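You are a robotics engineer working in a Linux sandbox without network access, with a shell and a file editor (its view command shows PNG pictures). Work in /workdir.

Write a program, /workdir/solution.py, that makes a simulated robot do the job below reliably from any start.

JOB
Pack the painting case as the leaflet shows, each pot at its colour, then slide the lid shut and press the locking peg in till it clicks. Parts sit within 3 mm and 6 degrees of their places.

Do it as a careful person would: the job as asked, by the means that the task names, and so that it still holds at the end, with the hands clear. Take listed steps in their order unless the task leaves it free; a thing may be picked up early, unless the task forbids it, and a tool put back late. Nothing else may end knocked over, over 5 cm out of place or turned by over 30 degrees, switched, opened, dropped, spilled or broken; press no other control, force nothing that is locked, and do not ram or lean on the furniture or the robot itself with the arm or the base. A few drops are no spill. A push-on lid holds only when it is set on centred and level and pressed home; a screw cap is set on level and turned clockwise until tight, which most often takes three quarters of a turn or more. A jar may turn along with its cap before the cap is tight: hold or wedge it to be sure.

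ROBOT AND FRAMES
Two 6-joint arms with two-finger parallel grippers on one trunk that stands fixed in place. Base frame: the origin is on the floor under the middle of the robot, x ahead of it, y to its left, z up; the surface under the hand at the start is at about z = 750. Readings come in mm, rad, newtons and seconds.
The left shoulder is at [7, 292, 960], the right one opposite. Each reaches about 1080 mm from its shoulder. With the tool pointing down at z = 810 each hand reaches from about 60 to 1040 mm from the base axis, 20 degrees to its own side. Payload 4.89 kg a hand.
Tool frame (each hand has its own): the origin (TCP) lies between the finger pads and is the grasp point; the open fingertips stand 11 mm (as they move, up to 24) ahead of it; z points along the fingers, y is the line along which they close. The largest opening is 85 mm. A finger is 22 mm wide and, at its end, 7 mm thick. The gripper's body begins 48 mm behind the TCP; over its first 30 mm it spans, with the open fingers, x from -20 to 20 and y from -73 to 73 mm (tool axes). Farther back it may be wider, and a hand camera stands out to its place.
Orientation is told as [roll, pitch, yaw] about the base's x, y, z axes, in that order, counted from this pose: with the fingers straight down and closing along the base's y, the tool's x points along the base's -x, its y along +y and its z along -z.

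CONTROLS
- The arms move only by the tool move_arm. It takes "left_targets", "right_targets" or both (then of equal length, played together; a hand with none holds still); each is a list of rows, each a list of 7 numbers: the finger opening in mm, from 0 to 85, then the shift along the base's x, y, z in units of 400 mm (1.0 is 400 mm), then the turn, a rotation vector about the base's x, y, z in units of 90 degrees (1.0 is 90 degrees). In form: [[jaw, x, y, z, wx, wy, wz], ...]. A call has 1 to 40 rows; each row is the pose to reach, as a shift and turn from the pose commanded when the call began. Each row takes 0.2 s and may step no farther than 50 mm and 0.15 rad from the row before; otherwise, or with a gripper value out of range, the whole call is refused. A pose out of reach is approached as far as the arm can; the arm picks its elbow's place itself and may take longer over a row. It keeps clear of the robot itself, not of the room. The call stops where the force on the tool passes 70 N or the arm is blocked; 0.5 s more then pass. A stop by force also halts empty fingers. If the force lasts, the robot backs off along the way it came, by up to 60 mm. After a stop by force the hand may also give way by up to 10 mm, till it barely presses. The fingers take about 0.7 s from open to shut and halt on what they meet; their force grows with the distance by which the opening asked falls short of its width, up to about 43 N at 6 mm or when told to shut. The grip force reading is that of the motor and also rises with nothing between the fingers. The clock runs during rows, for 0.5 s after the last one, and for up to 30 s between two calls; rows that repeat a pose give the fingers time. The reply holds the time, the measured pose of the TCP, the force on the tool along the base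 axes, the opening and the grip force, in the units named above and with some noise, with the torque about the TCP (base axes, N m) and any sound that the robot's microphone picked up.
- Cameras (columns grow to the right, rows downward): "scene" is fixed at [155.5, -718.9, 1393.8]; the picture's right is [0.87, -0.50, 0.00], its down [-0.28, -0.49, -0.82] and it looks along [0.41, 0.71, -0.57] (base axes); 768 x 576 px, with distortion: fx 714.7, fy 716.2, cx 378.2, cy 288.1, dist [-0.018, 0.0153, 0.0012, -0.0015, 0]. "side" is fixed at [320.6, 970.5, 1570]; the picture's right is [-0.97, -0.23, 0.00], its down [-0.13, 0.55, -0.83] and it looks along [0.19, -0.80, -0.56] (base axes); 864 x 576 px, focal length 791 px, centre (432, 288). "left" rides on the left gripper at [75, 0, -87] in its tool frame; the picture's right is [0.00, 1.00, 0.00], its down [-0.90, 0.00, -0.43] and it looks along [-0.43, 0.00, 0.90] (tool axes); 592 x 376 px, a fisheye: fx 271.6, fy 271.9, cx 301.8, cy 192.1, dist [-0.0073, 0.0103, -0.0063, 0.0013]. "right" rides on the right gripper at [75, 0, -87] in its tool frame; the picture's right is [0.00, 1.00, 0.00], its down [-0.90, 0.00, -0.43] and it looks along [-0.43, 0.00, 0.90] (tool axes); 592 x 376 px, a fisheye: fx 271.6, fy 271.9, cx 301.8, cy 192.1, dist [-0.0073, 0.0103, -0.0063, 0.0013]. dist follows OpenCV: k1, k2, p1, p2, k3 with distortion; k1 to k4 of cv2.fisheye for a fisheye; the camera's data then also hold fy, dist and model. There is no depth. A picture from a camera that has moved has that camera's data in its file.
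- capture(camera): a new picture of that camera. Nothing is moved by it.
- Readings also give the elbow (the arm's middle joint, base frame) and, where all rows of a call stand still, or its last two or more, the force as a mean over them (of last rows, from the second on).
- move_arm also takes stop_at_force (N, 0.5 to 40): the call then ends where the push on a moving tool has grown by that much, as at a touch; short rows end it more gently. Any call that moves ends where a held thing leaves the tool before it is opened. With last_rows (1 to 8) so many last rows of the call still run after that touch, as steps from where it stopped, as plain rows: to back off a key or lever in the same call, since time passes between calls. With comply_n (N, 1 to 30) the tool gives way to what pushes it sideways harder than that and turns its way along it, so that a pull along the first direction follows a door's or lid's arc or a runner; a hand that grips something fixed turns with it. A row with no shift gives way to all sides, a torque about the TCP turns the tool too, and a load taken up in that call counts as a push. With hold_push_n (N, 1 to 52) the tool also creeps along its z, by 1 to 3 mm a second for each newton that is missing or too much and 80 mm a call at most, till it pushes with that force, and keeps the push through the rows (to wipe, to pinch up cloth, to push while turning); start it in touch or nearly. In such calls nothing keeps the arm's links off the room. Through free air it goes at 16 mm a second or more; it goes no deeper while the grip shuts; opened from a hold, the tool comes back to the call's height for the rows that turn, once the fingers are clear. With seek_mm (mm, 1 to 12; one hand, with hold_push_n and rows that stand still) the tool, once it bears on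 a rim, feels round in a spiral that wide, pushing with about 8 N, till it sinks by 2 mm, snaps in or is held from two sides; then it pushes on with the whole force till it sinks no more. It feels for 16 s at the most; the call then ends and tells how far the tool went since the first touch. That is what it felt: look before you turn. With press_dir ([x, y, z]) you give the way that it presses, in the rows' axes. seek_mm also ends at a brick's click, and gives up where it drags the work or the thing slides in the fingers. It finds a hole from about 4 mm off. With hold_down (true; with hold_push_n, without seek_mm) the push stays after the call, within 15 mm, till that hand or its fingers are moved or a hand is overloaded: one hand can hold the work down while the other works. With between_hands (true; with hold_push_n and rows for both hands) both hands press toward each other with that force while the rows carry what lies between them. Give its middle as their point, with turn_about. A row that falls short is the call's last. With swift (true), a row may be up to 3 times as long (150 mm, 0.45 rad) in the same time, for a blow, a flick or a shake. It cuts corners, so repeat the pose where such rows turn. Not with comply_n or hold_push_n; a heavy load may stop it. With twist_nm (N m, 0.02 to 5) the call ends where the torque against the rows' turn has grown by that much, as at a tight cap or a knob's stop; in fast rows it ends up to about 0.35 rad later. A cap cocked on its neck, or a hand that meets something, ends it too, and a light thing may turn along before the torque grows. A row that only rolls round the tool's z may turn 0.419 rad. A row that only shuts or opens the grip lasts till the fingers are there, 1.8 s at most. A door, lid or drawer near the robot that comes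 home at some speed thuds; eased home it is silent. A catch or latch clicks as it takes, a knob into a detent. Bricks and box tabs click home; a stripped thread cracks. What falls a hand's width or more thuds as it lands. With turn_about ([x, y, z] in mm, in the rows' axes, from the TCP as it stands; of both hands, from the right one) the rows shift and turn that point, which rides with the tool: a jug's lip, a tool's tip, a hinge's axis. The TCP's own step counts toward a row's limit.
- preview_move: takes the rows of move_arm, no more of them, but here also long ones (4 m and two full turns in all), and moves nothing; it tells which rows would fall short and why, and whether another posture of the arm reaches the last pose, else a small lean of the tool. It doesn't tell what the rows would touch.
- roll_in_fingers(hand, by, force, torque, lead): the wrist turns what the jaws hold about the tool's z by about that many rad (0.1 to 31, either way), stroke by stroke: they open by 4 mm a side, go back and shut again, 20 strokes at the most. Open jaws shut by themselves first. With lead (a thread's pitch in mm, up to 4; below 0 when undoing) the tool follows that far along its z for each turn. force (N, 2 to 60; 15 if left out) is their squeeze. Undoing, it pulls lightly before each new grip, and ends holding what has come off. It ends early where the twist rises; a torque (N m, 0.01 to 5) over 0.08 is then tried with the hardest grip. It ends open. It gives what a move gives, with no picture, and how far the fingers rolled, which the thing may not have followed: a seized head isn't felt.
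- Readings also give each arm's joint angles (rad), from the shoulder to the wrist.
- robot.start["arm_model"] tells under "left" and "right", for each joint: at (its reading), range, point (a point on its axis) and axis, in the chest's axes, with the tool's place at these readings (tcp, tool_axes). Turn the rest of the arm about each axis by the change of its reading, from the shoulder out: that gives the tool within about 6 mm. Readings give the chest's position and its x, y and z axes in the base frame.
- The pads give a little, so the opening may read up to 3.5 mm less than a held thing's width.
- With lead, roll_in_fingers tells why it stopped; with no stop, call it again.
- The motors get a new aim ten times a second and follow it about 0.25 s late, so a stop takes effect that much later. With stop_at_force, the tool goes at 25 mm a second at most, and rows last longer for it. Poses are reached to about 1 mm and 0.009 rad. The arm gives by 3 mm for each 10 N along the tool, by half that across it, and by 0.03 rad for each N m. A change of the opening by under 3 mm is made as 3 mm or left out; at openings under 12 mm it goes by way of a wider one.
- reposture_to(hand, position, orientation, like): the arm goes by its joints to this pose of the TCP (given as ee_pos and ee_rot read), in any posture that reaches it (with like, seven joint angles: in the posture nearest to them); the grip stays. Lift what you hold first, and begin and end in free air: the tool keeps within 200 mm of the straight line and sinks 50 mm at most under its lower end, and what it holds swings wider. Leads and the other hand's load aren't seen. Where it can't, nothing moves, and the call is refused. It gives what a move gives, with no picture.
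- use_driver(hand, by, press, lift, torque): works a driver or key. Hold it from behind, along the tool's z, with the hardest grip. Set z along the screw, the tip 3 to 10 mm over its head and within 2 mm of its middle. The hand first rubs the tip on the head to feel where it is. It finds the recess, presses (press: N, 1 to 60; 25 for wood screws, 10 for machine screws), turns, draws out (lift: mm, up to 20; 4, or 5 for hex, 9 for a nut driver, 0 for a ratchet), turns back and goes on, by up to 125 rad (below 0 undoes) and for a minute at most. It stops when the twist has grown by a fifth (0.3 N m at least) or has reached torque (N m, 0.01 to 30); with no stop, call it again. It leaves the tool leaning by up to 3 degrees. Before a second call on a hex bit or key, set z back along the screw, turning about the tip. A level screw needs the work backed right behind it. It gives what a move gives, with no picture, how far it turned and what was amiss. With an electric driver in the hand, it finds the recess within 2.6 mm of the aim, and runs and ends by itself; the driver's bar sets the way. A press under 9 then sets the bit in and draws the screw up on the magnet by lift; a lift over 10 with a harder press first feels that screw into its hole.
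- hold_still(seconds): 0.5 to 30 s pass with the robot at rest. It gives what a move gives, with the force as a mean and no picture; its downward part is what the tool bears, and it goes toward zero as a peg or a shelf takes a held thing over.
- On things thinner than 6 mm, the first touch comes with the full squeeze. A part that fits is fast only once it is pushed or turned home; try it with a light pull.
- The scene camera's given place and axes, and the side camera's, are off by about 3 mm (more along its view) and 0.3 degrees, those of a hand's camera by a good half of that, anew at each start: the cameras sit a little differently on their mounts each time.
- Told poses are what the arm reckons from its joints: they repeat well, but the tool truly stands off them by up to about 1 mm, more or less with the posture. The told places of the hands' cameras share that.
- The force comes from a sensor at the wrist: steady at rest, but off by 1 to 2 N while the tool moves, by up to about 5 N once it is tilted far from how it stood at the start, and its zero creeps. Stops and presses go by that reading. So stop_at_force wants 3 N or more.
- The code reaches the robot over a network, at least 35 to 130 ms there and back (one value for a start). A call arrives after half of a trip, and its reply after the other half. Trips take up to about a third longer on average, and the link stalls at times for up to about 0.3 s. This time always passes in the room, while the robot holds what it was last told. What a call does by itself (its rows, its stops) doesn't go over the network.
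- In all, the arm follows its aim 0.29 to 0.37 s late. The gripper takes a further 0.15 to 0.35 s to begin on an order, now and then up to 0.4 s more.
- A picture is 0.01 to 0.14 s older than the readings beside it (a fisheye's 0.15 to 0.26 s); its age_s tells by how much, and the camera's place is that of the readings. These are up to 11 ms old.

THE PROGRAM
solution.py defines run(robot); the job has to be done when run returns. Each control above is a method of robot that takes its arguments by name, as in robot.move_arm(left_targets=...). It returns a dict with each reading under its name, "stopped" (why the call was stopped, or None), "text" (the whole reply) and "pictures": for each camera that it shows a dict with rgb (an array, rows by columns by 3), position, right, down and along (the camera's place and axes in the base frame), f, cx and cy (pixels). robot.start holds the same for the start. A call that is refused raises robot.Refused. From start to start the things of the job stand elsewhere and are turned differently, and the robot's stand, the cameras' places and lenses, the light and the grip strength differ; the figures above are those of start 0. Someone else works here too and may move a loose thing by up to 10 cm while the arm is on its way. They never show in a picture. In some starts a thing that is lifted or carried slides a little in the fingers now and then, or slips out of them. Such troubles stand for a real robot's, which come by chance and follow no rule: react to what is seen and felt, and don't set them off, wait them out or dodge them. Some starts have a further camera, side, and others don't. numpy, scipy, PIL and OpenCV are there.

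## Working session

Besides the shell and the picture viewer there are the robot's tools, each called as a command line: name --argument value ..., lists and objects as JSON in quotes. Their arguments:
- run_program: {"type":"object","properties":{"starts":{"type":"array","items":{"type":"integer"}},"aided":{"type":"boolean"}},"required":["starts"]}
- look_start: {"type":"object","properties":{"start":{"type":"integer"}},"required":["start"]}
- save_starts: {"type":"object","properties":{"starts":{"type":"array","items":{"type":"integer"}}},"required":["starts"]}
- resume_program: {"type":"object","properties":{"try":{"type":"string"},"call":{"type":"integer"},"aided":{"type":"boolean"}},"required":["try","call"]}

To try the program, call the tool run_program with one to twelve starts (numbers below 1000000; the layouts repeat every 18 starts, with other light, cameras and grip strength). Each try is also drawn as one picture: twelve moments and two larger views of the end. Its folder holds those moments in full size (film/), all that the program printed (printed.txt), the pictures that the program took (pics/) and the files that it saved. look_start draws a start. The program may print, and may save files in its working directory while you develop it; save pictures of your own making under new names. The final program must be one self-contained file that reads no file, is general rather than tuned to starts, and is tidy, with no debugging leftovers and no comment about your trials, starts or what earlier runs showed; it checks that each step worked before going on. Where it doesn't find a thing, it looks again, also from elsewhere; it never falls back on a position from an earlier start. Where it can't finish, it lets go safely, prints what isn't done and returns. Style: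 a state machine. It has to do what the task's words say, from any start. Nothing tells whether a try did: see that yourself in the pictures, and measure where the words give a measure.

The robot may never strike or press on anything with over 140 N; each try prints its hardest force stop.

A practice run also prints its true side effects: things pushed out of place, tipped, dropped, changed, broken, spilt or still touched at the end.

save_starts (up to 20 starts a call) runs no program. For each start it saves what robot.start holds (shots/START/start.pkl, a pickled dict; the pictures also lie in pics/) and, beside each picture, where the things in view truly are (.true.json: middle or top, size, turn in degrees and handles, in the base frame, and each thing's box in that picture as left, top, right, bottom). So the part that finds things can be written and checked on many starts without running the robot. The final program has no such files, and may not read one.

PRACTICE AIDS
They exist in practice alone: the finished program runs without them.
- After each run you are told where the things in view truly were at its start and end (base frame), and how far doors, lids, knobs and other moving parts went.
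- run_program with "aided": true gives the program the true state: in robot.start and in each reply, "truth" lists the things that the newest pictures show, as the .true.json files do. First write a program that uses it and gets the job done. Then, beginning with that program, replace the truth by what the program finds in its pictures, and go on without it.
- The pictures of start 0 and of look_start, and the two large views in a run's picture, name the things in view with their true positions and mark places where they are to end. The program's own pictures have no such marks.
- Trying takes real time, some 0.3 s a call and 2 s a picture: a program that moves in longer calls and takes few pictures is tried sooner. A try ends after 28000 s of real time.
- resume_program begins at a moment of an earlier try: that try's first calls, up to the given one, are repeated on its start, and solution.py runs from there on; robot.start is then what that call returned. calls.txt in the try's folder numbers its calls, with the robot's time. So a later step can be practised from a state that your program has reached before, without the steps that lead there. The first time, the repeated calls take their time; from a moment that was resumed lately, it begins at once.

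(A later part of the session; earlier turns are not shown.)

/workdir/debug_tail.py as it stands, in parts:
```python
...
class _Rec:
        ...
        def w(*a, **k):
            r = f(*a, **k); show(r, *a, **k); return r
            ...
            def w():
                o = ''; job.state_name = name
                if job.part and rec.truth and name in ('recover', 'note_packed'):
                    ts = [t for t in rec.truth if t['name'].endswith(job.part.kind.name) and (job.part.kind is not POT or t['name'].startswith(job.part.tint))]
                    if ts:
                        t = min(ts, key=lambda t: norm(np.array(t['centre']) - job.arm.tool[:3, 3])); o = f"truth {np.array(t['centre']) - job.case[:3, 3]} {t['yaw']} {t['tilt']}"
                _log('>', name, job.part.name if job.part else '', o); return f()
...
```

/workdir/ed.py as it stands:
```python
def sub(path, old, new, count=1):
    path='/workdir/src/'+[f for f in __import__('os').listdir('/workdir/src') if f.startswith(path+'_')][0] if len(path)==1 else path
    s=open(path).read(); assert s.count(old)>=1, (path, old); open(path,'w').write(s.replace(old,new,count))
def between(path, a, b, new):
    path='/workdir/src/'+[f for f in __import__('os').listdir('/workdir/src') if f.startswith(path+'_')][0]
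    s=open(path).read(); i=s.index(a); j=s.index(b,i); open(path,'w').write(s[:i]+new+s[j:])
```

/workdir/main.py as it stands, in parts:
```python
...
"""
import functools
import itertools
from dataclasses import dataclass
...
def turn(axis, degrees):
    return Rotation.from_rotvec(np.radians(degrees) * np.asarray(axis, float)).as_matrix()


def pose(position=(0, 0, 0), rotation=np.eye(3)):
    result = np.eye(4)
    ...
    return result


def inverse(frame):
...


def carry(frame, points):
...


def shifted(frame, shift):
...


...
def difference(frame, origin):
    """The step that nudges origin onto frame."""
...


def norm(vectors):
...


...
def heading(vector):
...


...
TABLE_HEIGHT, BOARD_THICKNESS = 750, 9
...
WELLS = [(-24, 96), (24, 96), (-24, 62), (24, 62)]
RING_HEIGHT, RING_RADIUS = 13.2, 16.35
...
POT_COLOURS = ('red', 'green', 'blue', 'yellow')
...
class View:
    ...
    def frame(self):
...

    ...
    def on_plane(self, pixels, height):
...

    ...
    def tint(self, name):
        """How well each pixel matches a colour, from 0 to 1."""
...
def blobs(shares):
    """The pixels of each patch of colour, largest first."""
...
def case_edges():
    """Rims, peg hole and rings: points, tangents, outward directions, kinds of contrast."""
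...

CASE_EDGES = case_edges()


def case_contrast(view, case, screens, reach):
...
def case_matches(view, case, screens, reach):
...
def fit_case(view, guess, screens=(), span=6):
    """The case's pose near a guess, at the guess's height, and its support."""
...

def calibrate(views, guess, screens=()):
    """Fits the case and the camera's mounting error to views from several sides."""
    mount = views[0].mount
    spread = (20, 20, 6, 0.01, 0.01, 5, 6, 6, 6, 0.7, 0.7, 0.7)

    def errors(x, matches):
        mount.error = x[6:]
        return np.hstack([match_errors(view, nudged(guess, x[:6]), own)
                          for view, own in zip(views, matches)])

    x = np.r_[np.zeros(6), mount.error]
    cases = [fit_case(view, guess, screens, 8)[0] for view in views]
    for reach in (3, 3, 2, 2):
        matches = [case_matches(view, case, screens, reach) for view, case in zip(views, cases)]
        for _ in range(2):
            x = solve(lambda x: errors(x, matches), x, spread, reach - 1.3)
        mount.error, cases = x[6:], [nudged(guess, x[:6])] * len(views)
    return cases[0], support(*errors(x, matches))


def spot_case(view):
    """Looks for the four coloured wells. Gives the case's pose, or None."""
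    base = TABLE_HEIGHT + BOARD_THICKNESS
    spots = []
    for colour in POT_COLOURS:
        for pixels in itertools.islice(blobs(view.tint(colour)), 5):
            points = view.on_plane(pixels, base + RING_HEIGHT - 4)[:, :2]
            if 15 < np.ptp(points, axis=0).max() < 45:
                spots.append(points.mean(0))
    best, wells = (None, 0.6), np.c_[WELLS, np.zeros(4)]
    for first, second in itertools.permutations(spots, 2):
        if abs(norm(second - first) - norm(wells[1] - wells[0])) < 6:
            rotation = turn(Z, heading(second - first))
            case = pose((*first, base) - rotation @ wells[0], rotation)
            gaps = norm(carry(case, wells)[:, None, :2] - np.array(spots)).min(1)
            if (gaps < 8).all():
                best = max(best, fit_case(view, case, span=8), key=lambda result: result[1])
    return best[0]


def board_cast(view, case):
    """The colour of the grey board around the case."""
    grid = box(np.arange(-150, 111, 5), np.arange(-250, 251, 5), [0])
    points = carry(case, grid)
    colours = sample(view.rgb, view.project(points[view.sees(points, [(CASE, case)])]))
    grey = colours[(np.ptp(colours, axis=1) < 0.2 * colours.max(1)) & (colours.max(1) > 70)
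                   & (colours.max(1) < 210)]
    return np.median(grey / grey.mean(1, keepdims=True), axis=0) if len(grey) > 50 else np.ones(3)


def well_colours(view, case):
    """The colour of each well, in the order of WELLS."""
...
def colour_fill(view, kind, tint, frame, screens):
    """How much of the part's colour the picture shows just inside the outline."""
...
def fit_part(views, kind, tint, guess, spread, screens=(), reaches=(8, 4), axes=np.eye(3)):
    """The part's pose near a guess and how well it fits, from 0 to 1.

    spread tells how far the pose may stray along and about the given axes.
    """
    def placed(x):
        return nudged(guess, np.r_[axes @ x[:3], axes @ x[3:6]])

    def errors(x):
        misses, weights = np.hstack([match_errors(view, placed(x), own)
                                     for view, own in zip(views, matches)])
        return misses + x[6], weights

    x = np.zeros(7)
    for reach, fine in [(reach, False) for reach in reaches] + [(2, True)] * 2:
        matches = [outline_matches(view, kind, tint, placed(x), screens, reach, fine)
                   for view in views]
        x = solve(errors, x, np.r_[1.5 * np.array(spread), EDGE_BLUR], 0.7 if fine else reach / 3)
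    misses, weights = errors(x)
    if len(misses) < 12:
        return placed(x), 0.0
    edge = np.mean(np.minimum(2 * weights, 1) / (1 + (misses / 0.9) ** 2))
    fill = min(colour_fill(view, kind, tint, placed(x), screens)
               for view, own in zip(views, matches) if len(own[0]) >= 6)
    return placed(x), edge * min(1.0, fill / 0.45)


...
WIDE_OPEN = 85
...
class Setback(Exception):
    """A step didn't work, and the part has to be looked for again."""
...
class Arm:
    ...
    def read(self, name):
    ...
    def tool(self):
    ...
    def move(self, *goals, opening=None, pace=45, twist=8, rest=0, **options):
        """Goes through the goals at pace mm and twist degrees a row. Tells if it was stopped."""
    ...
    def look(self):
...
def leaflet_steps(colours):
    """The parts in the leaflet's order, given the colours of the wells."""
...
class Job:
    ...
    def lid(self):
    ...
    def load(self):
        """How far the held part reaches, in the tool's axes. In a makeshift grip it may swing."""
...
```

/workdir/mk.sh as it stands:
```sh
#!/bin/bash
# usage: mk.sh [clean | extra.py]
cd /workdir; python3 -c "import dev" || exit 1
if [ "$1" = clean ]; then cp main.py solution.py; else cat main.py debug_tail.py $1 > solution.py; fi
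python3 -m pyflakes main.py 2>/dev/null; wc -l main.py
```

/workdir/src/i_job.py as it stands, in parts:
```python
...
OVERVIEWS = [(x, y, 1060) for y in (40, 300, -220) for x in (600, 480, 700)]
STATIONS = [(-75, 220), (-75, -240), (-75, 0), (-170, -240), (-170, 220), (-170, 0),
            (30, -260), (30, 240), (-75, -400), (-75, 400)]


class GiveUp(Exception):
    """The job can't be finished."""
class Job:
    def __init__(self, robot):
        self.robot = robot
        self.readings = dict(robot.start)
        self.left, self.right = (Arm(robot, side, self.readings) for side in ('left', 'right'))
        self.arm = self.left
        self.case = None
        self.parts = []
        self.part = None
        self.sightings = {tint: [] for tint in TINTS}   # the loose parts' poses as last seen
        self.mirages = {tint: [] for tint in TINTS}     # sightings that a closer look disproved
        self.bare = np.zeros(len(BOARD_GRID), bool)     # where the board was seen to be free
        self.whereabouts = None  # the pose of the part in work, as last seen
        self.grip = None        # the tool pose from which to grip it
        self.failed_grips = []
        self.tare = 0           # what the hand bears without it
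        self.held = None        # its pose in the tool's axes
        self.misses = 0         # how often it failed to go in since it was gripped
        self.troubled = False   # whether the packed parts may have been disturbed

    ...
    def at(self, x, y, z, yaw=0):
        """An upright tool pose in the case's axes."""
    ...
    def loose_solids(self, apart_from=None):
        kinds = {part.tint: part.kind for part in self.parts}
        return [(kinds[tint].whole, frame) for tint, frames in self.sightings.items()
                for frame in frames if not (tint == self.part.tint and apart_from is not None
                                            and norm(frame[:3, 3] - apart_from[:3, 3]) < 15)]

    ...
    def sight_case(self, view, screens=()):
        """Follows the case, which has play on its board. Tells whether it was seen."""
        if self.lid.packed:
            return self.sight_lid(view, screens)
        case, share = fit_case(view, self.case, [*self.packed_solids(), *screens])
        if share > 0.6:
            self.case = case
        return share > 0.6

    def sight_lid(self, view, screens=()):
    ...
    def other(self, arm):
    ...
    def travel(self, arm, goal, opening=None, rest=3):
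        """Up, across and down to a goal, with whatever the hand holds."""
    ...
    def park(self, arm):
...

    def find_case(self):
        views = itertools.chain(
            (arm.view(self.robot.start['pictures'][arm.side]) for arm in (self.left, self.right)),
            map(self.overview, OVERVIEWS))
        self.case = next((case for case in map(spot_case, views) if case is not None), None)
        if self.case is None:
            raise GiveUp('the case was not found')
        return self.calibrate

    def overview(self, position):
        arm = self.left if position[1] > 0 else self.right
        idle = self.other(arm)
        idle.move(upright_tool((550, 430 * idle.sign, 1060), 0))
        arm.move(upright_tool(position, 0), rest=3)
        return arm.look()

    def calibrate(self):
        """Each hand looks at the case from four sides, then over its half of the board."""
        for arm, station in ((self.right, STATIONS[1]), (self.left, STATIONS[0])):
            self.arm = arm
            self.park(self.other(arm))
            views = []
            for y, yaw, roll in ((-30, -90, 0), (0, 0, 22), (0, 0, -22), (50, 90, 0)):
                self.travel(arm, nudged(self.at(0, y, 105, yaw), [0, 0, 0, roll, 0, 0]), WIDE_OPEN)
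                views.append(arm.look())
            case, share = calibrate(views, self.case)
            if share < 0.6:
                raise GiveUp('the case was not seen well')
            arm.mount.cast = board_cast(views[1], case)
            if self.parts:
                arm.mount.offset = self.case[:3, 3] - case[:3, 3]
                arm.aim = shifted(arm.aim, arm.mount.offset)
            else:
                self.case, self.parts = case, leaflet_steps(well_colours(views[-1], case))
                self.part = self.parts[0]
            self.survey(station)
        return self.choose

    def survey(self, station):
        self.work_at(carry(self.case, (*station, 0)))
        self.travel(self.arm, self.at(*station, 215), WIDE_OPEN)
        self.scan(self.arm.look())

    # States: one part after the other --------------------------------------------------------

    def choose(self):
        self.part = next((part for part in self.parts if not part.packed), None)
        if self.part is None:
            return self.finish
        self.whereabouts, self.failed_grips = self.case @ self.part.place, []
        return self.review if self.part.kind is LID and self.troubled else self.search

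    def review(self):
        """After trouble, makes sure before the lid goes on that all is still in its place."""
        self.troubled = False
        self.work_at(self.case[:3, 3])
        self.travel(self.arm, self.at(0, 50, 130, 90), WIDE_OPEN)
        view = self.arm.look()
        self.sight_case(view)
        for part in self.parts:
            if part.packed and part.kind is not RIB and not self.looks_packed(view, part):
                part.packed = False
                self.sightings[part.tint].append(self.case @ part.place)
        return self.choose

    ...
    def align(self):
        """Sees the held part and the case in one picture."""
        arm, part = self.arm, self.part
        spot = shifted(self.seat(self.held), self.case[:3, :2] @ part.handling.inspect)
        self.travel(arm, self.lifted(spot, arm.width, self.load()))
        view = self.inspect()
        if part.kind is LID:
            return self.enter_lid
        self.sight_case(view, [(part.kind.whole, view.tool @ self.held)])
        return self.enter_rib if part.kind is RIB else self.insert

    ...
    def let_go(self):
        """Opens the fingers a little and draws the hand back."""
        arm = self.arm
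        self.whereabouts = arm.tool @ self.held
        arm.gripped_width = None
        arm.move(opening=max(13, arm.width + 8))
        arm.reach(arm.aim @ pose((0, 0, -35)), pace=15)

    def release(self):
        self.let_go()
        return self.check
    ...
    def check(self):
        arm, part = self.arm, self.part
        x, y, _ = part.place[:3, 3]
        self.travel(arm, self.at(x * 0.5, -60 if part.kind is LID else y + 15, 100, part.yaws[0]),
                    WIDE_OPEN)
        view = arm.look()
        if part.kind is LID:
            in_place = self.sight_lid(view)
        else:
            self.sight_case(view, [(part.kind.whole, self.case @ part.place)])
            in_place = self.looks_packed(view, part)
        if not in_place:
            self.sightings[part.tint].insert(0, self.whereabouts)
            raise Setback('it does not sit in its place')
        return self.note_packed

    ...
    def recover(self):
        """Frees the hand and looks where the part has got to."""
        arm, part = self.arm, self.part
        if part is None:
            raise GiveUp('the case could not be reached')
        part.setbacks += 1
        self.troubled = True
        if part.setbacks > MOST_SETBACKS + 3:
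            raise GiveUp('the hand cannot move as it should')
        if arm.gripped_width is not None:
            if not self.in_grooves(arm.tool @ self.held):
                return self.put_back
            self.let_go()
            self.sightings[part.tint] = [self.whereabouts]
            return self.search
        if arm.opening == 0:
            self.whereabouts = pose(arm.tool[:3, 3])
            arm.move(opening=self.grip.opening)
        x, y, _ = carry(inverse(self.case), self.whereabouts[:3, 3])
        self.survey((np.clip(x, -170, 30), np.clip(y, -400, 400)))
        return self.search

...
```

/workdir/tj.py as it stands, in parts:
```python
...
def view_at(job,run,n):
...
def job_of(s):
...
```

```bash
cd /workdir && ls runs/016_start38 && cat runs/016_start38/printed.txt && sed -n 1,70p runs/016_start38/log.txt | cut -c1-190
```

```text
calls.txt
film
film.png
log.txt
pics
printed.txt
rec.pkl
solution.py
171 lid: it slipped out of the fingers
235 The case is packed, shut and locked.
calls 235 cpu 21
> find_case  
    case 0.33 [ 3.06 -1.84 -0.08 -1.59]
    case 0.93 [ 0.62 -1.61 -0.3   0.72]
> calibrate  
  #1 2.7 l8 p[-60.1  370.53 220.5 ] r[-0.11  0.   -0.11] F[0.6, 0.2, -0.1] T[-0.06, 0.07, -0.01] w85.1   
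  #2 6.8 r16 p[ -0.2  -30.17 105.2 ] r[  0.     0.4  -90.01] F[-0.1, 0.0, -0.5] T[0.02, 0.0, -0.01] w85.1   
  #3 capture right 
  #4 11.0 r16 p[  0.2   -0.17 105.2 ] r[22.12  0.   -0.17] F[-0.2, -0.3, -0.8] T[0.09, -0.03, -0.09] w85.1   
  #5 capture right 
  #6 14.0 r10 p[ -0.3    0.13 105.4 ] r[-22.    -0.11  -0.29] F[0.5, 0.5, 0.3] T[-0.03, 0.12, -0.01] w85.1   
  #7 capture right 
  #8 18.2 r16 p[  0.2   49.93 105.4 ] r[ 0.    0.   90.01] F[-0.4, -0.4, -0.7] T[0.06, -0.07, -0.02] w85.1   
  #9 capture right 
    calib 1.0 [564.92 -70.22 759.71] [-0.27  0.68  1.25 -0.12  0.23 -0.04]
  #10 23.0 r16 p[ -74.82 -239.68  215.29] r[0.   0.   0.17] F[-0.6, 0.4, -1.2] T[-0.04, -0.06, -0.02] w85.1   
  #11 capture right 
    best blue 1 4 0.86 [  20.89 -264.56   13.81] z[-0.03  0.02  1.  ] x[ 1.   -0.03  0.03]
    best red 1 4 0.9 [ -18.79 -340.74   14.82] z[-0.03  0.03  1.  ] x[1.   0.05 0.03]
    best yellow 1 3 0.85 [ -32.46 -221.43   16.06] z[-0.03 -0.01  1.  ] x[1.   0.06 0.03]
    best yellow 1 4 0.24 [-119.71 -255.24   11.66] z[ 0.99  0.12 -0.  ] x[-0.  0. -1.]
    best green 1 4 0.88 [  32.83 -187.27   14.05] z[-0.03 -0.    1.  ] x[ 0.99 -0.1   0.03]
    best purple 1 2 0.74 [  72.35 -244.87   17.62] z[-0.01  1.    0.01] x[ 0.    0.01 -1.  ]
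    best pink 1 1 0.95 [-145.5   -13.71   12.3 ] z[-0.  0.  1.] x[1. 0. 0.]
    best brown 1 2 0.8 [-215.01   32.33    6.27] z[ 0.02 -0.01  1.  ] x[-0.   -1.   -0.01]
    best brass 1 2 0.73 [-108.81 -246.22    5.68] z[-0.04  0.02  1.  ] x[ 0.98 -0.21  0.04]
  #12 25.7 r4 p[ -60.22 -370.28  219.99] r[0.11 0.   0.17] F[-0.7, 1.1, -0.4] T[-0.16, -0.09, -0.01] w85.1   
  #13 29.8 l16 p[ -0.22 -29.88 105.09] r[  0.    -0.11 -89.9 ] F[0.2, 0.8, -0.1] T[-0.13, 0.05, 0.0] w85.1   
  #14 capture left 
  #15 33.9 l16 p[ -0.52   0.42 104.99] r[21.89  0.    0.17] F[0.0, 0.1, 0.7] T[-0.1, -0.06, 0.0] w85.1   
  #16 capture left 
  #17 37.0 l10 p[ -0.42   0.12 104.99] r[-21.77  -0.11   0.4 ] F[0.5, -0.3, -1.1] T[0.0, 0.1, -0.02] w85.1   
  #18 capture left 
  #19 41.1 l16 p[ -0.52  50.02 104.79] r[ 0.    0.11 90.07] F[0.6, 0.0, 0.1] T[0.0, 0.07, 0.0] w85.1   
  #20 capture left 
    calib 1.0 [564.07 -69.45 758.42] [-0.    0.36 -1.13  0.01  0.21  0.11]
  #21 45.9 l16 p[-76.52 220.62 213.99] r[0.11 0.17 0.23] F[0.4, 0.9, -0.6] T[-0.15, 0.05, -0.02] w85.1   
  #22 capture left 
    best white 1 2 0.96 [-167.49  247.96   18.06] z[ 0.  1. -0.] x[-0. -0. -1.]
    best white 1 2 0.94 [-115.23  247.87   16.83] z[0. 1. 0.] x[ 0.  0. -1.]
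    best pink 1 2 0.94 [-145.69  -14.88    8.9 ] z[-0.   -0.01  1.  ] x[ 1. -0.  0.]
    best brown 1 2 0.74 [ 15.58 192.65  11.38] z[-0.01  0.04  1.  ] x[ 1.   -0.01  0.01]
    best brown 1 2 0.77 [ 17.09 243.54   8.83] z[ 0.   -0.01  1.  ] x[-1.  0.  0.]
    best brown 1 2 0.55 [-214.34   47.32    6.82] z[ 0.08 -0.02  1.  ] x[-0.01  1.    0.02]
    best brown 1 2 0.83 [-209.33   43.58   27.02] z[0.16 0.04 0.99] x[-0.01  1.   -0.04]
    best brass 1 4 0.48 [-18.65  76.5   37.92] z[ 0.39 -0.92  0.05] x[ 0.02 -0.04 -1.  ]
    best brass 1 4 0.39 [-17.32  73.58  33.38] z[ 0.36 -0.93  0.03] x[ 0.01 -0.03 -1.  ]
> choose rib 
> search rib 
> locate rib 
  #23 49.8 l8 p[ 12.48 141.42 116.89] r[-2.23 -0.92 -0.23] F[0.4, 0.5, -0.6] T[-0.08, 0.05, 0.0] w85.1   
  #24 capture left 
    best brown 1 3 0.82 [ 15.61 193.98  12.36] z[-0.   -0.01  1.  ] x[ 1. -0.  0.]
  #25 52.2 l6 p[ 13.68 194.22  79.19] r[ 0.34 -0.4   0.  ] F[0.4, 0.7, 0.2] T[-0.13, 0.06, 0.0] w22.0   
  #26 capture left 
    best brown 2 5 0.78 [ 15.33 193.58  13.78] z[ 0.   -0.01  1.  ] x[-1.  0.  0.]
> grasp rib 
  #27 56.1 l10 p[ 14.18 194.22  31.99] r[0.57 0.   0.  ] F[0.5, 1.1, 0.5] T[-0.21, 0.08, 0.0] w22.0 {'stop_at_force': 5}  
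  #28 57.6 l1 p[ 14.18 194.22  31.89] r[0.57 0.   0.  ] F[0.5, 1.0, 0.7] T[-0.19, 0.08, 0.01] w5.9   
> align rib 
  #29 59.4 l5 p[ 13.88 194.12  87.29] r[0.57 0.   0.  ] F[0.1, -0.1, -0.1] T[-0.02, 0.01, -0.03] w5.9   
  #30 63.1 l14 p[ 20.68 -42.58  86.99] r[ 0.11 -0.29  0.  ] F[1.3, -0.4, -0.4] T[0.05, 0.19, -0.01] w5.9   
  #31 capture left 
    fit brown 0.8 [-0.1  -0.81  0.  ] [ 0.    0.   -0.01]
    fit brown 0.87 [-0.74 -0.83  1.07] [0.04 0.04 0.01]
    case 1.0 [-0.01 -0.25  0.42 -0.2 ]
> enter_rib rib 
  #32 64.8 l3 p[ -1.1  -66.33  87.36] r[0.   3.84 0.  ] F[1.0, 0.2, 0.0] T[-0.06, 0.15, 0.01] w5.9   
  #33 70.9 l25 p[  0.2  -66.13  36.26] r[ 0.23 -0.11  0.  ] F[1.2, 0.4, 0.8] T[-0.07, 0.17, 0.0] w5.9 {'stop_at_force': 6} stopped in row 25 (left hand): the force on t 
> release rib 
  #34 72.4 l1 p[  0.2  -66.13  36.26] r[ 0.23 -0.11  0.  ] F[1.0, 0.6, 0.2] T[-0.11, 0.13, 0.0] w14.1   
```

View /workdir/start0/pics/000_scene.png

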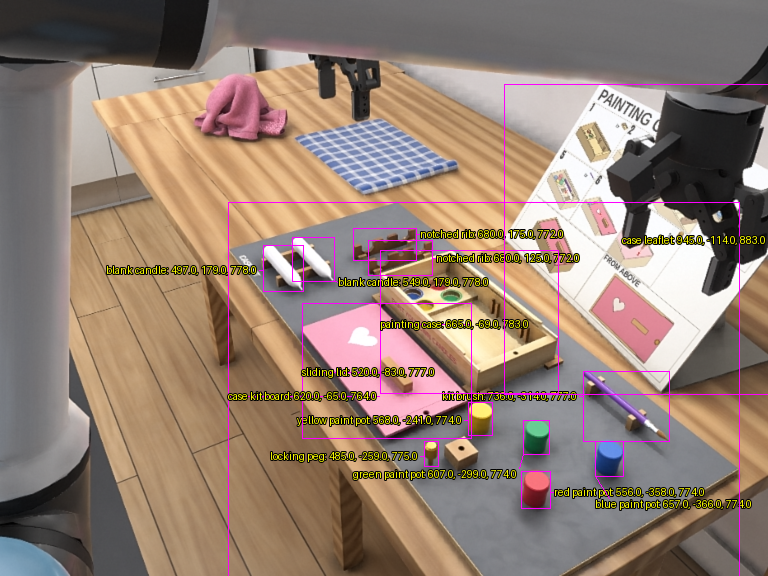

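```bash
cd /workdir && cat > t24.py <<'E'
import glob,re,numpy as np
for d in sorted(glob.glob('runs/0[12]*')):
    try: L=open(d+'/log.txt').read().split('\n')
    except: continue
    if not any(l.startswith('> find_case') for l in L): continue
    first={};state='';done=set();out=[];part='';casejump=[]
    for l in L:
        if l.startswith('> '): state=l.split()[1]; part=' '.join(l.split()[2:4])
        m=re.match(r'\s+best (\w+) (\d) \d+ ([\d.]+) \[(.*?)\]',l)
        if m:
            t,n,q,p=m.group(1),int(m.group(2)),float(m.group(3)),np.array(m.group(4).split(),float)
            if state=='calibrate' and q>.5: first.setdefault(t,[]).append(p)
            if state=='locate' and q>.5 and n==2 and t in first and (t not in done):
                dd=min(np.linalg.norm(p[:2]-f[:2]) for f in first[t])
                if dd>8: out.append((t,round(dd)))
                done.add(t)
        m=re.match(r'\s+case ([\d.]+) \[(.*?)\]',l)
        if m and state not in('find_case','calibrate'):
            q=float(m.group(1));p=np.array(m.group(2).split(),float)
            if q<.62 or np.linalg.norm(p[:2])>3: casejump.append((state,part,q,p.round(1).tolist()))
    if out or casejump: print(d[5:],out,casejump[:4])
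E
python3 t24.py
```

```text
011_start0 [] [('check', 'lid truth', 0.77, [0.4, 6.3, 0.0, -0.0])]
011_start1 [] [('align', 'peg truth', 0.6, [-0.3, -6.5, -0.2, 0.0]), ('align', 'peg truth', 0.6, [-0.3, -7.6, -0.2, 0.0]), ('align', 'peg truth', 0.6, [-0.0, -6.6, -0.3, -0.0])]
012_start21 [('green', 59)] []
014_start31 [('blue', 66)] []
015_start35 [('blue', 74)] []
024_start52 [('purple', 263)] [('align', 'candle', 0.35, [-3.3, 1.0, 0.2, 2.4]), ('check', 'candle', 0.19, [-0.9, 4.0, -0.2, 1.5])]
024_start53 [('brass', 43)] []
024_start56 [] [('align', 'rib', 0.19, [-5.8, 2.3, 0.1, 1.4]), ('align', 'rib', 0.21, [-2.2, -2.0, 0.0, 2.1])]
024_start57 [('brass', 62)] []
029_start59 [('blue', 87)] []
029_start60 [('blue', 9)] []
029_start61 [('blue', 69)] []
029_start65 [('green', 91)] []
029_start66 [('blue', 44)] []
```

```bash
cd /workdir && cat > t25.py <<'E'
import glob,re,numpy as np,collections
S=collections.defaultdict(list)
for d in sorted(glob.glob('runs/01[4-9]*')+glob.glob('runs/02*')):
    try: L=open(d+'/log.txt').read().split('\n')
    except: continue
    state='';part=''
    for l in L:
        if l.startswith('> '): state=l.split()[1]; w=l.split()[2:4]; part=('pot' if 'pot' in w else w[0]) if w else ''
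        m=re.match(r'\s+case ([\d.]+) \[(.*?)\]',l)
        if m and state not in('find_case','calibrate'): S['case',state,part].append((float(m.group(1)),d[5:]))
        m=re.match(r'\s+fit pink ([\d.]+) \[(.*?)\]',l)
        if m and (part=='peg' or state=='check'): S['lid',state,part].append((float(m.group(1)),d[5:]))
        m=re.match(r'\s+fit (\w+) ([\d.]+) \[(.*?)\]',l)
        if m and state=='check' and m.group(1)!='pink': S['part',state,part].append((float(m.group(2)),d[5:]))
for k,v in sorted(S.items()):
    v.sort(); print(k,len(v),'median',v[len(v)//2][0],v[:5])
E
python3 t25.py
```

```text
('case', 'align', 'brush') 32 median 0.94 [(0.9, '024_start57'), (0.91, '029_start64'), (0.92, '014_start23'), (0.92, '024_start51'), (0.92, '029_start61')]
('case', 'align', 'candle') 70 median 0.93 [(0.35, '024_start52'), (0.83, '029_start60'), (0.84, '014_start31'), (0.84, '024_start53'), (0.84, '024_start55')]
('case', 'align', 'pot') 149 median 0.98 [(0.79, '024_start51'), (0.8, '024_start51'), (0.81, '014_start31'), (0.81, '029_start61'), (0.83, '029_start60')]
('case', 'align', 'rib') 81 median 1.0 [(0.19, '024_start56'), (0.21, '024_start56'), (0.93, '024_start52'), (1.0, '014_start22'), (1.0, '014_start22')]
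('case', 'check', 'brush') 32 median 0.96 [(0.93, '024_start51'), (0.94, '014_start29'), (0.94, '014_start32'), (0.94, '016_start40'), (0.94, '016_start44')]
('case', 'check', 'candle') 70 median 0.96 [(0.19, '024_start52'), (0.87, '016_start44'), (0.89, '019_start50'), (0.92, '015_start36'), (0.93, '016_start37')]
('case', 'check', 'pot') 149 median 1.0 [(0.99, '029_start62'), (0.99, '029_start66'), (1.0, '014_start22'), (1.0, '014_start22'), (1.0, '014_start22')]
('case', 'check', 'rib') 80 median 1.0 [(0.62, '024_start56'), (0.88, '016_start37'), (0.88, '019_start45'), (0.93, '014_start25'), (0.93, '024_start52')]
('case', 'review', 'lid') 18 median 0.99 [(0.97, '014_start31'), (0.98, '029_start62'), (0.99, '014_start34'), (0.99, '016_start41'), (0.99, '019_start46')]
('lid', 'align', 'peg') 26 median 0.71 [(0.58, '018_start38'), (0.61, '016_start42'), (0.62, '029_start60'), (0.64, '016_start40'), (0.65, '017_start42')]
('lid', 'check', 'lid') 26 median 0.74 [(0.67, '018_start38'), (0.7, '024_start51'), (0.71, '016_start38'), (0.72, '019_start46'), (0.72, '024_start58')]
('lid', 'check', 'peg') 26 median 0.77 [(0.73, '016_start39'), (0.73, '016_start44'), (0.73, '029_start59'), (0.74, '015_start35'), (0.74, '016_start37')]
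('part', 'check', 'brush') 32 median 0.83 [(0.68, '019_start50'), (0.76, '024_start58'), (0.77, '016_start37'), (0.78, '014_start31'), (0.78, '016_start38')]
('part', 'check', 'candle') 70 median 0.87 [(0.69, '024_start52'), (0.8, '016_start43'), (0.83, '014_start22'), (0.83, '019_start49'), (0.83, '024_start52')]
('part', 'check', 'peg') 26 median 0.83 [(0.79, '029_start59'), (0.8, '017_start42'), (0.8, '019_start46'), (0.81, '015_start35'), (0.81, '016_start38')]
('part', 'check', 'pot') 149 median 0.73 [(0.64, '019_start49'), (0.65, '016_start37'), (0.65, '025_start54'), (0.66, '014_start23'), (0.66, '014_start25')]
('part', 'check', 'rib') 80 median 0.81 [(0.47, '024_start56'), (0.63, '024_start56'), (0.75, '029_start62'), (0.76, '014_start25'), (0.76, '024_start54')]
```

```bash
cd /workdir && cp -r src src_029 && cat ed.py && cat > e.py <<'E'
from ed import *
sub('a','import functools\n','import contextlib\nimport functools\n')
between('e','def spot_case(view):','def board_cast', '''def spot_case(view, base=TABLE_HEIGHT + BOARD_THICKNESS, contents=()):
    """Looks for the four coloured wells, or the pots in them. Gives the case's pose, or None."""
    spots = []
    for colour in POT_COLOURS:
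        filled = any(part.tint == colour for part in contents)
        for pixels in itertools.islice(blobs(view.tint(colour)), 5):
            points = view.on_plane(pixels, base + RING_HEIGHT + (12 if filled else -4))[:, :2]
            if 15 < np.ptp(points, axis=0).max() < (60 if filled else 45):
                spots.append(points.mean(0))
    best, wells = (None, 0.6), np.c_[WELLS, np.zeros(4)]
    for first, second in itertools.permutations(spots, 2):
        if abs(norm(second - first) - norm(wells[1] - wells[0])) < 6:
            rotation = turn(Z, heading(second - first))
            case = pose((*first, base) - rotation @ wells[0], rotation)
            gaps = norm(carry(case, wells)[:, None, :2] - np.array(spots)).min(1)
            if (gaps < 8).all():
                screens = [(part.kind.whole, case @ part.place) for part in contents]
                best = max(best, fit_case(view, case, screens, 8), key=lambda result: result[1])
    return best[0]


''')
sub('e','def calibrate(views, guess, screens=()):','def calibrate(views, guess):')
sub('e','cases = [fit_case(view, guess, screens, 8)[0] for view in views]','cases = [fit_case(view, guess, span=8)[0] for view in views]')
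sub('e','matches = [case_matches(view, case, screens, reach) for view, case in zip(views, cases)]','matches = [case_matches(view, case, (), reach) for view, case in zip(views, cases)]')
sub('f','''    fill = min(colour_fill(view, kind, tint, placed(x), screens)
               for view, own in zip(views, matches) if len(own[0]) >= 6)''','''    fill = min((colour_fill(view, kind, tint, placed(x), screens)
                for view, own in zip(views, matches) if len(own[0]) >= 6), default=0)''')
sub('i','''        self.case = None
        self.parts = []
''','''        self.overviews = itertools.chain(
            (arm.view(robot.start['pictures'][arm.side]) for arm in (self.left, self.right)),
            map(self.overview, OVERVIEWS))
        self.case = None
        self.parts = []
''')
sub('i','''                for frame in frames if not (tint == self.part.tint and apart_from is not None
                                            and norm(frame[:3, 3] - apart_from[:3, 3]) < 15)]''',
'''                for frame in frames if not (apart_from is not None and tint == self.part.tint
                                            and norm(frame[:3, 3] - apart_from[:3, 3]) < 15)]''')
between('i','    def find_case(self):','    def overview(self','''    def find_case(self):
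        """Looks for the case in the first pictures, then from one overview after the other."""
        for view in self.overviews:
            case = spot_case(view)
            if case is not None:
                self.case = case
                return self.calibrate
        raise GiveUp('the case was not found')

''')
sub('i','''            if share < 0.6:
                raise GiveUp('the case was not seen well')
            arm.mount.cast = board_cast(views[1], case)
            if self.parts:
                arm.mount.offset = self.case[:3, 3] - case[:3, 3]
                arm.aim = shifted(arm.aim, arm.mount.offset)
            else:
                self.case, self.parts = case, leaflet_steps(well_colours(views[-1], case))
                self.part = self.parts[0]
            self.survey(station)
''','''            if share < CASE_SEEN:
                arm.mount.error = np.zeros(6)
                return self.find_case
            arm.mount.cast = board_cast(views[1], case)
            if arm is self.right:
                self.case, self.parts = case, leaflet_steps(well_colours(views[-1], case))
            else:
                offset = self.case[:3, 3] - case[:3, 3]
                arm.mount.offset, arm.aim = arm.mount.offset + offset, shifted(arm.aim, offset)
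            self.survey(station)
''')
sub('i','''        if share > 0.6:
            self.case = case
        return share > 0.6
''','''        if share > CASE_SEEN:
            self.case = case
        return share > CASE_SEEN
''')
sub('e','best, wells = (None, 0.6), np.c_','best, wells = (None, CASE_SEEN), np.c_')
sub('e','''CASE_EDGES = case_edges()
''','''CASE_EDGES = case_edges()
CASE_SEEN = 0.6             # the share of these edges that a picture has to show
''')
sub('i','''    # States: one part after the other ---''','''    def follow_case(self):
        """Looks from high above for a case that was not seen. Tells whether it has moved."""
        before, contents = self.case, [part for part in self.parts if part.packed]
        for station in CASE_STATIONS:
            self.travel(self.arm, self.at(*station, 215))
            view = self.arm.look()
            case = spot_case(view, before[2, 3], contents)
            if case is not None:
                self.case = case
            if case is not None or self.sight_case(view):
                return norm(difference(self.case, before)) > 3
        raise Setback('the case is not where it was')

    # States: one part after the other ---''')
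sub('i','''            (30, -260), (30, 240), (-75, -400), (-75, 400)]
''','''            (30, -260), (30, 240), (-75, -400), (-75, 400)]
CASE_STATIONS = [(0, 0), (-75, -40), (0, 160), (60, -80)]
''')
sub('i','''        view = self.arm.look()
        self.sight_case(view)
        for part in self.parts:
''','''        view = self.arm.look()
        if not self.sight_case(view) and self.follow_case():
            return self.review
        for part in self.parts:
''')
sub('i','''        self.sight_case(view, [(part.kind.whole, view.tool @ self.held)])
        return self.enter_rib''','''        seen = self.sight_case(view, [(part.kind.whole, view.tool @ self.held)])
        if not seen and self.follow_case():
            return self.align
        return self.enter_rib''')
sub('i','''            self.sight_case(view, [(part.kind.whole, self.case @ part.place)])
            in_place''','''            seen = self.sight_case(view, [(part.kind.whole, self.case @ part.place)])
            if not seen and self.follow_case():
                return self.check
            in_place''')
sub('i','''        if part is None:
            raise GiveUp('the case could not be reached')
''','''        if part is None:
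            return self.find_case
''')
sub('i','''            arm.move(opening=self.grip.opening)
        x, y, _ =''','''            arm.move(opening=max(20, arm.width + 8))
        x, y, _ =''')
sub('i','''            arm.gripped_width = None
            arm.move(opening=min(WIDE_OPEN, arm.width + 8))
            if self.case is not None:
                self.park(arm)
''','''            arm.gripped_width = None
            with contextlib.suppress(Setback, self.robot.Refused):
                arm.move(opening=min(WIDE_OPEN, arm.width + 8))
                if self.case is not None:
                    self.park(arm)
''')
E
python3 e.py && ./mk.sh && grep -n "self.part\b" src/i_job.py | sed -n 1,30p
```

```text
def sub(path, old, new, count=1):
    path='/workdir/src/'+[f for f in __import__('os').listdir('/workdir/src') if f.startswith(path+'_')][0] if len(path)==1 else path
    s=open(path).read(); assert s.count(old)>=1, (path, old); open(path,'w').write(s.replace(old,new,count))
def between(path, a, b, new):
    path='/workdir/src/'+[f for f in __import__('os').listdir('/workdir/src') if f.startswith(path+'_')][0]
    s=open(path).read(); i=s.index(a); j=s.index(b,i); open(path,'w').write(s[:i]+new+s[j:])
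1818 main.py
29:        self.part = None
47:                print(f'{self.part.name if self.part else "case"}: {setback}')
66:        return self.part.kind is LID and abs(x) < 6 and -215 < y < 10 and abs(z) < 9
75:                for frame in frames if not (apart_from is not None and tint == self.part.tint
197:        corners = carry(self.held, self.part.kind.whole.corners)
216:        slow = laden and self.part.kind is LID
293:        self.part = next((part for part in self.parts if not part.packed), None)
294:        if self.part is None:
296:        self.whereabouts, self.failed_grips = self.case @ self.part.place, []
297:        return self.review if self.part.kind is LID and self.troubled else self.search
315:        part, last = self.part, self.whereabouts[:3, 3]
333:        part, frame = self.part, self.whereabouts
382:        part, last = self.part, self.whereabouts
400:        arm, part, grip = self.arm, self.part, self.grip
426:        if self.part.kind is not LID and self.over_case(self.whereabouts[:3, 3]):
439:        part = self.part
450:        part, view = self.part, self.arm.look()
471:        arm, part = self.arm, self.part
484:        arm, part = self.arm, self.part
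498:        arm, part = self.arm, self.part
521:        lid = shifted(self.part.place, (0, -gap, lift))
522:        pivot = pose(carry(lid, self.part.handling.tip))
527:        return -(inverse(self.case @ self.part.place) @ self.arm.tool @ self.held)[1, 3]
569:        head = self.at(*carry(self.part.place, (0, 0, 16 + finger_reach(0))), self.part.yaws[0])
602:        arm, part = self.arm, self.part
620:        self.part.packed = True
621:        self.sightings[self.part.tint] = [frame for frame in self.sightings[self.part.tint]
644:        self.sightings[self.part.tint][0] = self.whereabouts
645:        self.part.setbacks += 1
653:                                        carry(self.held, self.part.kind.whole.edges[::3])]))
```

```bash
cd /workdir && cat replay.py; echo -----; cat tj.py; echo -----; cat t20.py; echo ----; cat mksets.sh mkset.py; ls sets | wc -l; ls surveys | wc -l
```

```text
"""offline replay of a recorded run (as long as the calls have the same kind)"""
import sys,pickle,types,numpy as np
import dev
from dev import *
class End(BaseException): pass
class Fake:
    class Refused(Exception): pass
    def __init__(s,run,upto=None):
        s.start,s.calls=pickle.load(open(f'/workdir/runs/{run}/rec.pkl','rb')); s.i=0; s.upto=upto or len(s.calls)
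    def __getattr__(s,name):
        def g(**kw):
            if s.i>=s.upto: raise End()
            n,k,r=s.calls[s.i]
            if n!=name or set(k)!=set(kw): print('diverged at',s.i+1,name,n); raise End()
            s.i+=1
            if isinstance(r,str): raise s.Refused(r)
            return r
        return g
def replay(run,upto=None,extra=''):
    g={'__name__':'sol'}; m=types.ModuleType('sol'); sys.modules['sol']=m
    exec(open('/workdir/main.py').read()+open('/workdir/debug_tail.py').read()+extra,m.__dict__)
    holder={}
    m._prepare=lambda job: holder.update(job=job)
    try: m.run(Fake(run,upto),save=False)
    except End: pass
    return m,holder['job']
def views_of(run,mounts=None):
    """all captures of a run as (call number, View, truth)"""
    start,calls=pickle.load(open(f'/workdir/runs/{run}/rec.pkl','rb')); rd=dict(start); out=[]
    arms={s:Arm(None,s,rd) for s in('left','right')}
    if mounts:
        for s in arms: arms[s].mount=mounts[s]
    for i,(n,k,r) in enumerate(calls):
        if isinstance(r,str): continue
        if n=='capture':
            if k['camera'] in arms: out.append((i+1,k['camera'],arms[k['camera']].view(r['pictures'][k['camera']]),r.get('truth')))
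        else: rd.update(r)
    return out
-----
"""helper: the job (current code) in the state of a recorded run just before a capture"""
from show import *
import mkresume, dev, main as M
def job_at(run,n):
    m,old=own_replay(run,n-1); s=mkresume.snapshot(old)
    job=M.Job(types.SimpleNamespace(start=s['readings'])); job.case=s['case']; job.parts=M.leaflet_steps([t for t,_,_ in s['parts'][2:6]]); job.part=job.parts[s['part']]
    for p,(t,packed,sb) in zip(job.parts,s['parts']): p.packed,p.setbacks=packed,sb
    for a,d in zip((job.left,job.right),s['arms']): a.mount.__dict__.update(d.pop('mount')); a.__dict__.update(d)
    job.arm=getattr(job,s['side']); job.__dict__.update(s['plain']); return job
def view_at(job,run,n):
    start,calls=pickle.load(open(f'/workdir/runs/{run}/rec.pkl','rb')); rd=dict(start)
    for nm,k,r in calls[:n-1]:
        if not isinstance(r,str) and nm!='capture': rd.update(r)
    _,k,r=calls[n-1]; a=M.Arm(None,k['camera'],rd); a.mount=getattr(job,k['camera']).mount
    return a.view(r['pictures'][k['camera']])
def rel(job,f): f=M.inverse(job.case)@f; return f'{f[:3,3].round(0)} z{f[:3,2].round(2)} x{f[:3,0].round(2)}'
def job_of(s):
    job=M.Job(types.SimpleNamespace(start=s['readings'])); job.case=s['case']; job.parts=M.leaflet_steps([t for t,_,_ in s['parts'][2:6]]); job.part=job.parts[s['part']]
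    for p,(t,packed,sb) in zip(job.parts,s['parts']): p.packed,p.setbacks=packed,sb
    for a,d in zip((job.left,job.right),s['arms']): a.mount.__dict__.update(d.pop('mount')); a.__dict__.update(d)
    job.arm=getattr(job,s['side']); job.__dict__.update(s['plain']); return job
-----
from tj import *
import glob,time
for f in sorted(glob.glob('sets/*.pkl')):
    for it in pickle.load(open(f,'rb')):
        job=job_of(it['snap']); v=view_at(job,it['run'],it['n']); p=job.part; t=time.time()
        if len(sys.argv)>1 and p.kind.name not in sys.argv[1:]: continue
        fs=job.find_all(v,p.kind,p.tint,[(M.CASE,job.case),*job.packed_solids()])
        d=[M.norm(g[:3,3]-it['pose'][:3,3]).round() for g in fs] if it['pose'] is not None else [rel(job,g) for g in fs]
        print(it['run'][:3]+it['run'][9:],it['n'],p.name,*d,'%.0fs'%(time.time()-t),end=' | ',flush=True)
----
#!/bin/bash
for r in "$@"; do for d in runs/$r*; do n=$(basename $d); [ -f sets/$n.pkl ] || timeout 200 python3 mkset.py sets/$n.pkl $n; done; done
"""collect (job state, first survey view) after each drop, with the pose measured afterwards"""
from tj import *
import glob,re
out=[]
for f in sorted(sum([glob.glob(f'runs/{a}*/log.txt') for a in sys.argv[2:]],[])):
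    run=f.split('/')[1]; L=open(f).read()
    if 'INJECTED' not in L and 'slipped' not in L: continue
    items=[]
    def hook(m,job):
        m._KEEP=False; scan,rec,gr=job.scan,job.recover,job.grasp; st={}
        def recover():
            st['fresh']=job.arm.opening==0 and job.arm.gripped_width is None; return rec()
        def sc(view):
            if st.pop('fresh',0): items.append(dict(run=run,n=len(job.robot.calls),snap=mkresume.snapshot(job),pose=None))
            return scan(view)
        def grasp():
            if items and items[-1]['pose'] is None: items[-1]['pose']=job.whereabouts
            return gr()
        job.scan,job.recover,job.grasp=sc,recover,grasp
    own_replay(run,None,hook); out+=items; print(run,len(items),flush=True)
pickle.dump(out,open(sys.argv[1],'wb'))
16
32
```

```bash
cd /workdir && cat > t26.py <<'E'
from tj import *
import glob,time
for f in sorted(glob.glob('sets/*.pkl')):
    for it in pickle.load(open(f,'rb')):
        job=job_of(it['snap']); v=view_at(job,it['run'],it['n']); t=time.time()
        st=M.carry(M.inverse(job.case),v.tool[:3,3])
        if job.lid.packed or not -120<st[1]<200: continue
        cont=[p for p in job.parts if p.packed]
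        c=M.spot_case(v,job.case[2,3],cont)
        print(it['run'][9:],len(cont),st[:2].round(),None if c is None else M.difference(c,job.case)[[0,1,2,5]].round(1),'%.1fs'%(time.time()-t),flush=True)
E
timeout 500 python3 t26.py
```

```text
51 5 [ 20. -64.] [ 0.3 -0.2  0.1  0.1] 0.2s
51 8 [ -1. -23.] [-0.3 -0.3  0.3  0.2] 0.2s
52 0 [20. 27.] None 0.0s
52 7 [-33. -17.] [-0.2 -0.6 -0.   0.1] 0.2s
52 8 [-25. 182.] [-70.2 351.1   1.1   0.1] 0.1s
53 1 [ 18. 144.] [-0.1 -0.8  0.2  0. ] 0.2s
53 2 [-25.  -7.] [-0.2 -0.5 -0.2  0.1] 0.1s
54 4 [-24. -41.] [-0.6 -0.5 -0.1  0. ] 0.1s
57 8 [  0. -16.] [-1.3 -0.3  0.1  0.9] 0.2s
58 1 [22. 22.] [-0.3 -0.4  0.2  0. ] 0.2s
58 7 [-116.  149.] None 0.0s
58 8 [ -0. -15.] [-0.3 -0.6 -0.  -0.2] 0.2s
60 0 [ 16. 121.] [ 0.1 -0.5  0.1  0.1] 0.2s
61 2 [-23.  95.] None 0.0s
61 5 [   6. -102.] None 0.0s
61 7 [-32. -19.] [-0.5 -0.3  0.1  0. ] 0.2s
62 3 [24. 76.] [ 0.1 -0.1  0.1 -0. ] 0.2s
62 8 [ -1. -29.] [ 0.  -0.2  0.3  0. ] 0.2s
63 1 [20. 96.] None 0.0s
64 1 [-1. -2.] [-0.2  0.1  0.   0. ] 0.2s
65 0 [ 15. 194.] None 0.0s
65 3 [24. -7.] [ 0.3 -0.3 -0.  -0. ] 0.2s
65 4 [-25. -41.] [ 0.1 -0.5  0.2  0. ] 0.1s
66 0 [ 22. -44.] [-0.4 -0.5 -0.2  0.4] 0.1s
66 1 [21. 22.] [-0.1 -0.7  0.2 -0. ] 0.1s
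66 6 [ 30. -32.] [-0.6 -0.8 -0.2  0.4] 0.1s
```

```bash
cd /workdir && cat > t27.py <<'E'
from tj import *
import glob,time,cv2
ims=[]
for f in sorted(glob.glob('sets/*.pkl')):
    for it in pickle.load(open(f,'rb')):
        job=job_of(it['snap']); 
        cont=[p for p in job.parts if p.packed]
        if (it['run'][9:],len(cont)) not in [('58',7),('65',0),('61',5),('61',2)]: continue
        v=view_at(job,it['run'],it['n'])
        st=M.carry(M.inverse(job.case),v.tool[:3,3])
        if not -120<st[1]<200: continue
        ims.append(v.rgb.astype(np.uint8)); print(it['run'])
        for colour in M.POT_COLOURS:
            filled=any(p.tint==colour for p in cont)
            for px in list(M.blobs(v.tint(colour)))[:5]:
                pts=v.on_plane(px,job.case[2,3]+M.RING_HEIGHT+(12 if filled else -4))
                print('  ',colour,filled,M.carry(M.inverse(job.case),pts.mean(0))[:2].round(),np.ptp(pts,axis=0)[:2].round(),end=';')
        print()
im=np.vstack([np.hstack(ims[:2]),np.hstack(ims[2:4])]); cv2.imwrite('a.png',im[...,::-1])
E
timeout 500 python3 t27.py
```

```text
024_start58
   red True [25. 96.] [47. 31.];   green True [26. 62.] [46. 35.];   blue True [-285. -183.] [ 82. 138.];   blue True [-141. -379.] [103. 107.];   blue True [ 74. 540.] [ 25. 265.];   blue True [-21.  96.] [37. 28.];   blue True [104. 536.] [ 18. 168.];   yellow True [-33.  67.] [31. 31.];   yellow True [-221. -210.] [13. 21.];
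029_start61
   red False [24. 98.] [29. 23.];   red False [ -45. -363.] [31. 74.];   green False [  -7. -172.] [35. 47.];   green False [22. 63.] [22. 25.];   blue False [-15. 101.] [41. 34.];   blue False [ -95. -407.] [ 93. 111.];   blue False [172. 563.] [ 53. 276.];   blue False [ 96. 557.] [ 24. 285.];   blue False [128. 555.] [ 26. 278.];   yellow False [-23.  62.] [31. 30.];   yellow False [ -85. -242.] [30. 61.];   yellow False [-211. -262.] [17. 25.];
029_start61
   red True [25. 97.] [38. 46.];   green False [  16. -124.] [40. 35.];   green False [24. 62.] [24. 23.];   blue True [-113. -448.] [168. 272.];   blue True [-22. 104.] [29. 33.];   blue True [ 87. 437.] [17. 55.];   blue True [184. 428.] [19. 16.];   yellow True [-24.  62.] [33. 44.];
029_start65
   red False [23. 97.] [23. 19.];   green False [ -13. -210.] [32. 70.];   green False [24. 65.] [27. 23.];   blue False [ 95. 564.] [ 23. 281.];   blue False [126. 564.] [ 26. 281.];   blue False [159. 564.] [ 27. 280.];   blue False [235. 580.] [ 55. 246.];   blue False [192. 563.] [ 31. 276.];   yellow False [-24.  61.] [31. 30.];   yellow False [-118. -197.] [35. 69.];
```

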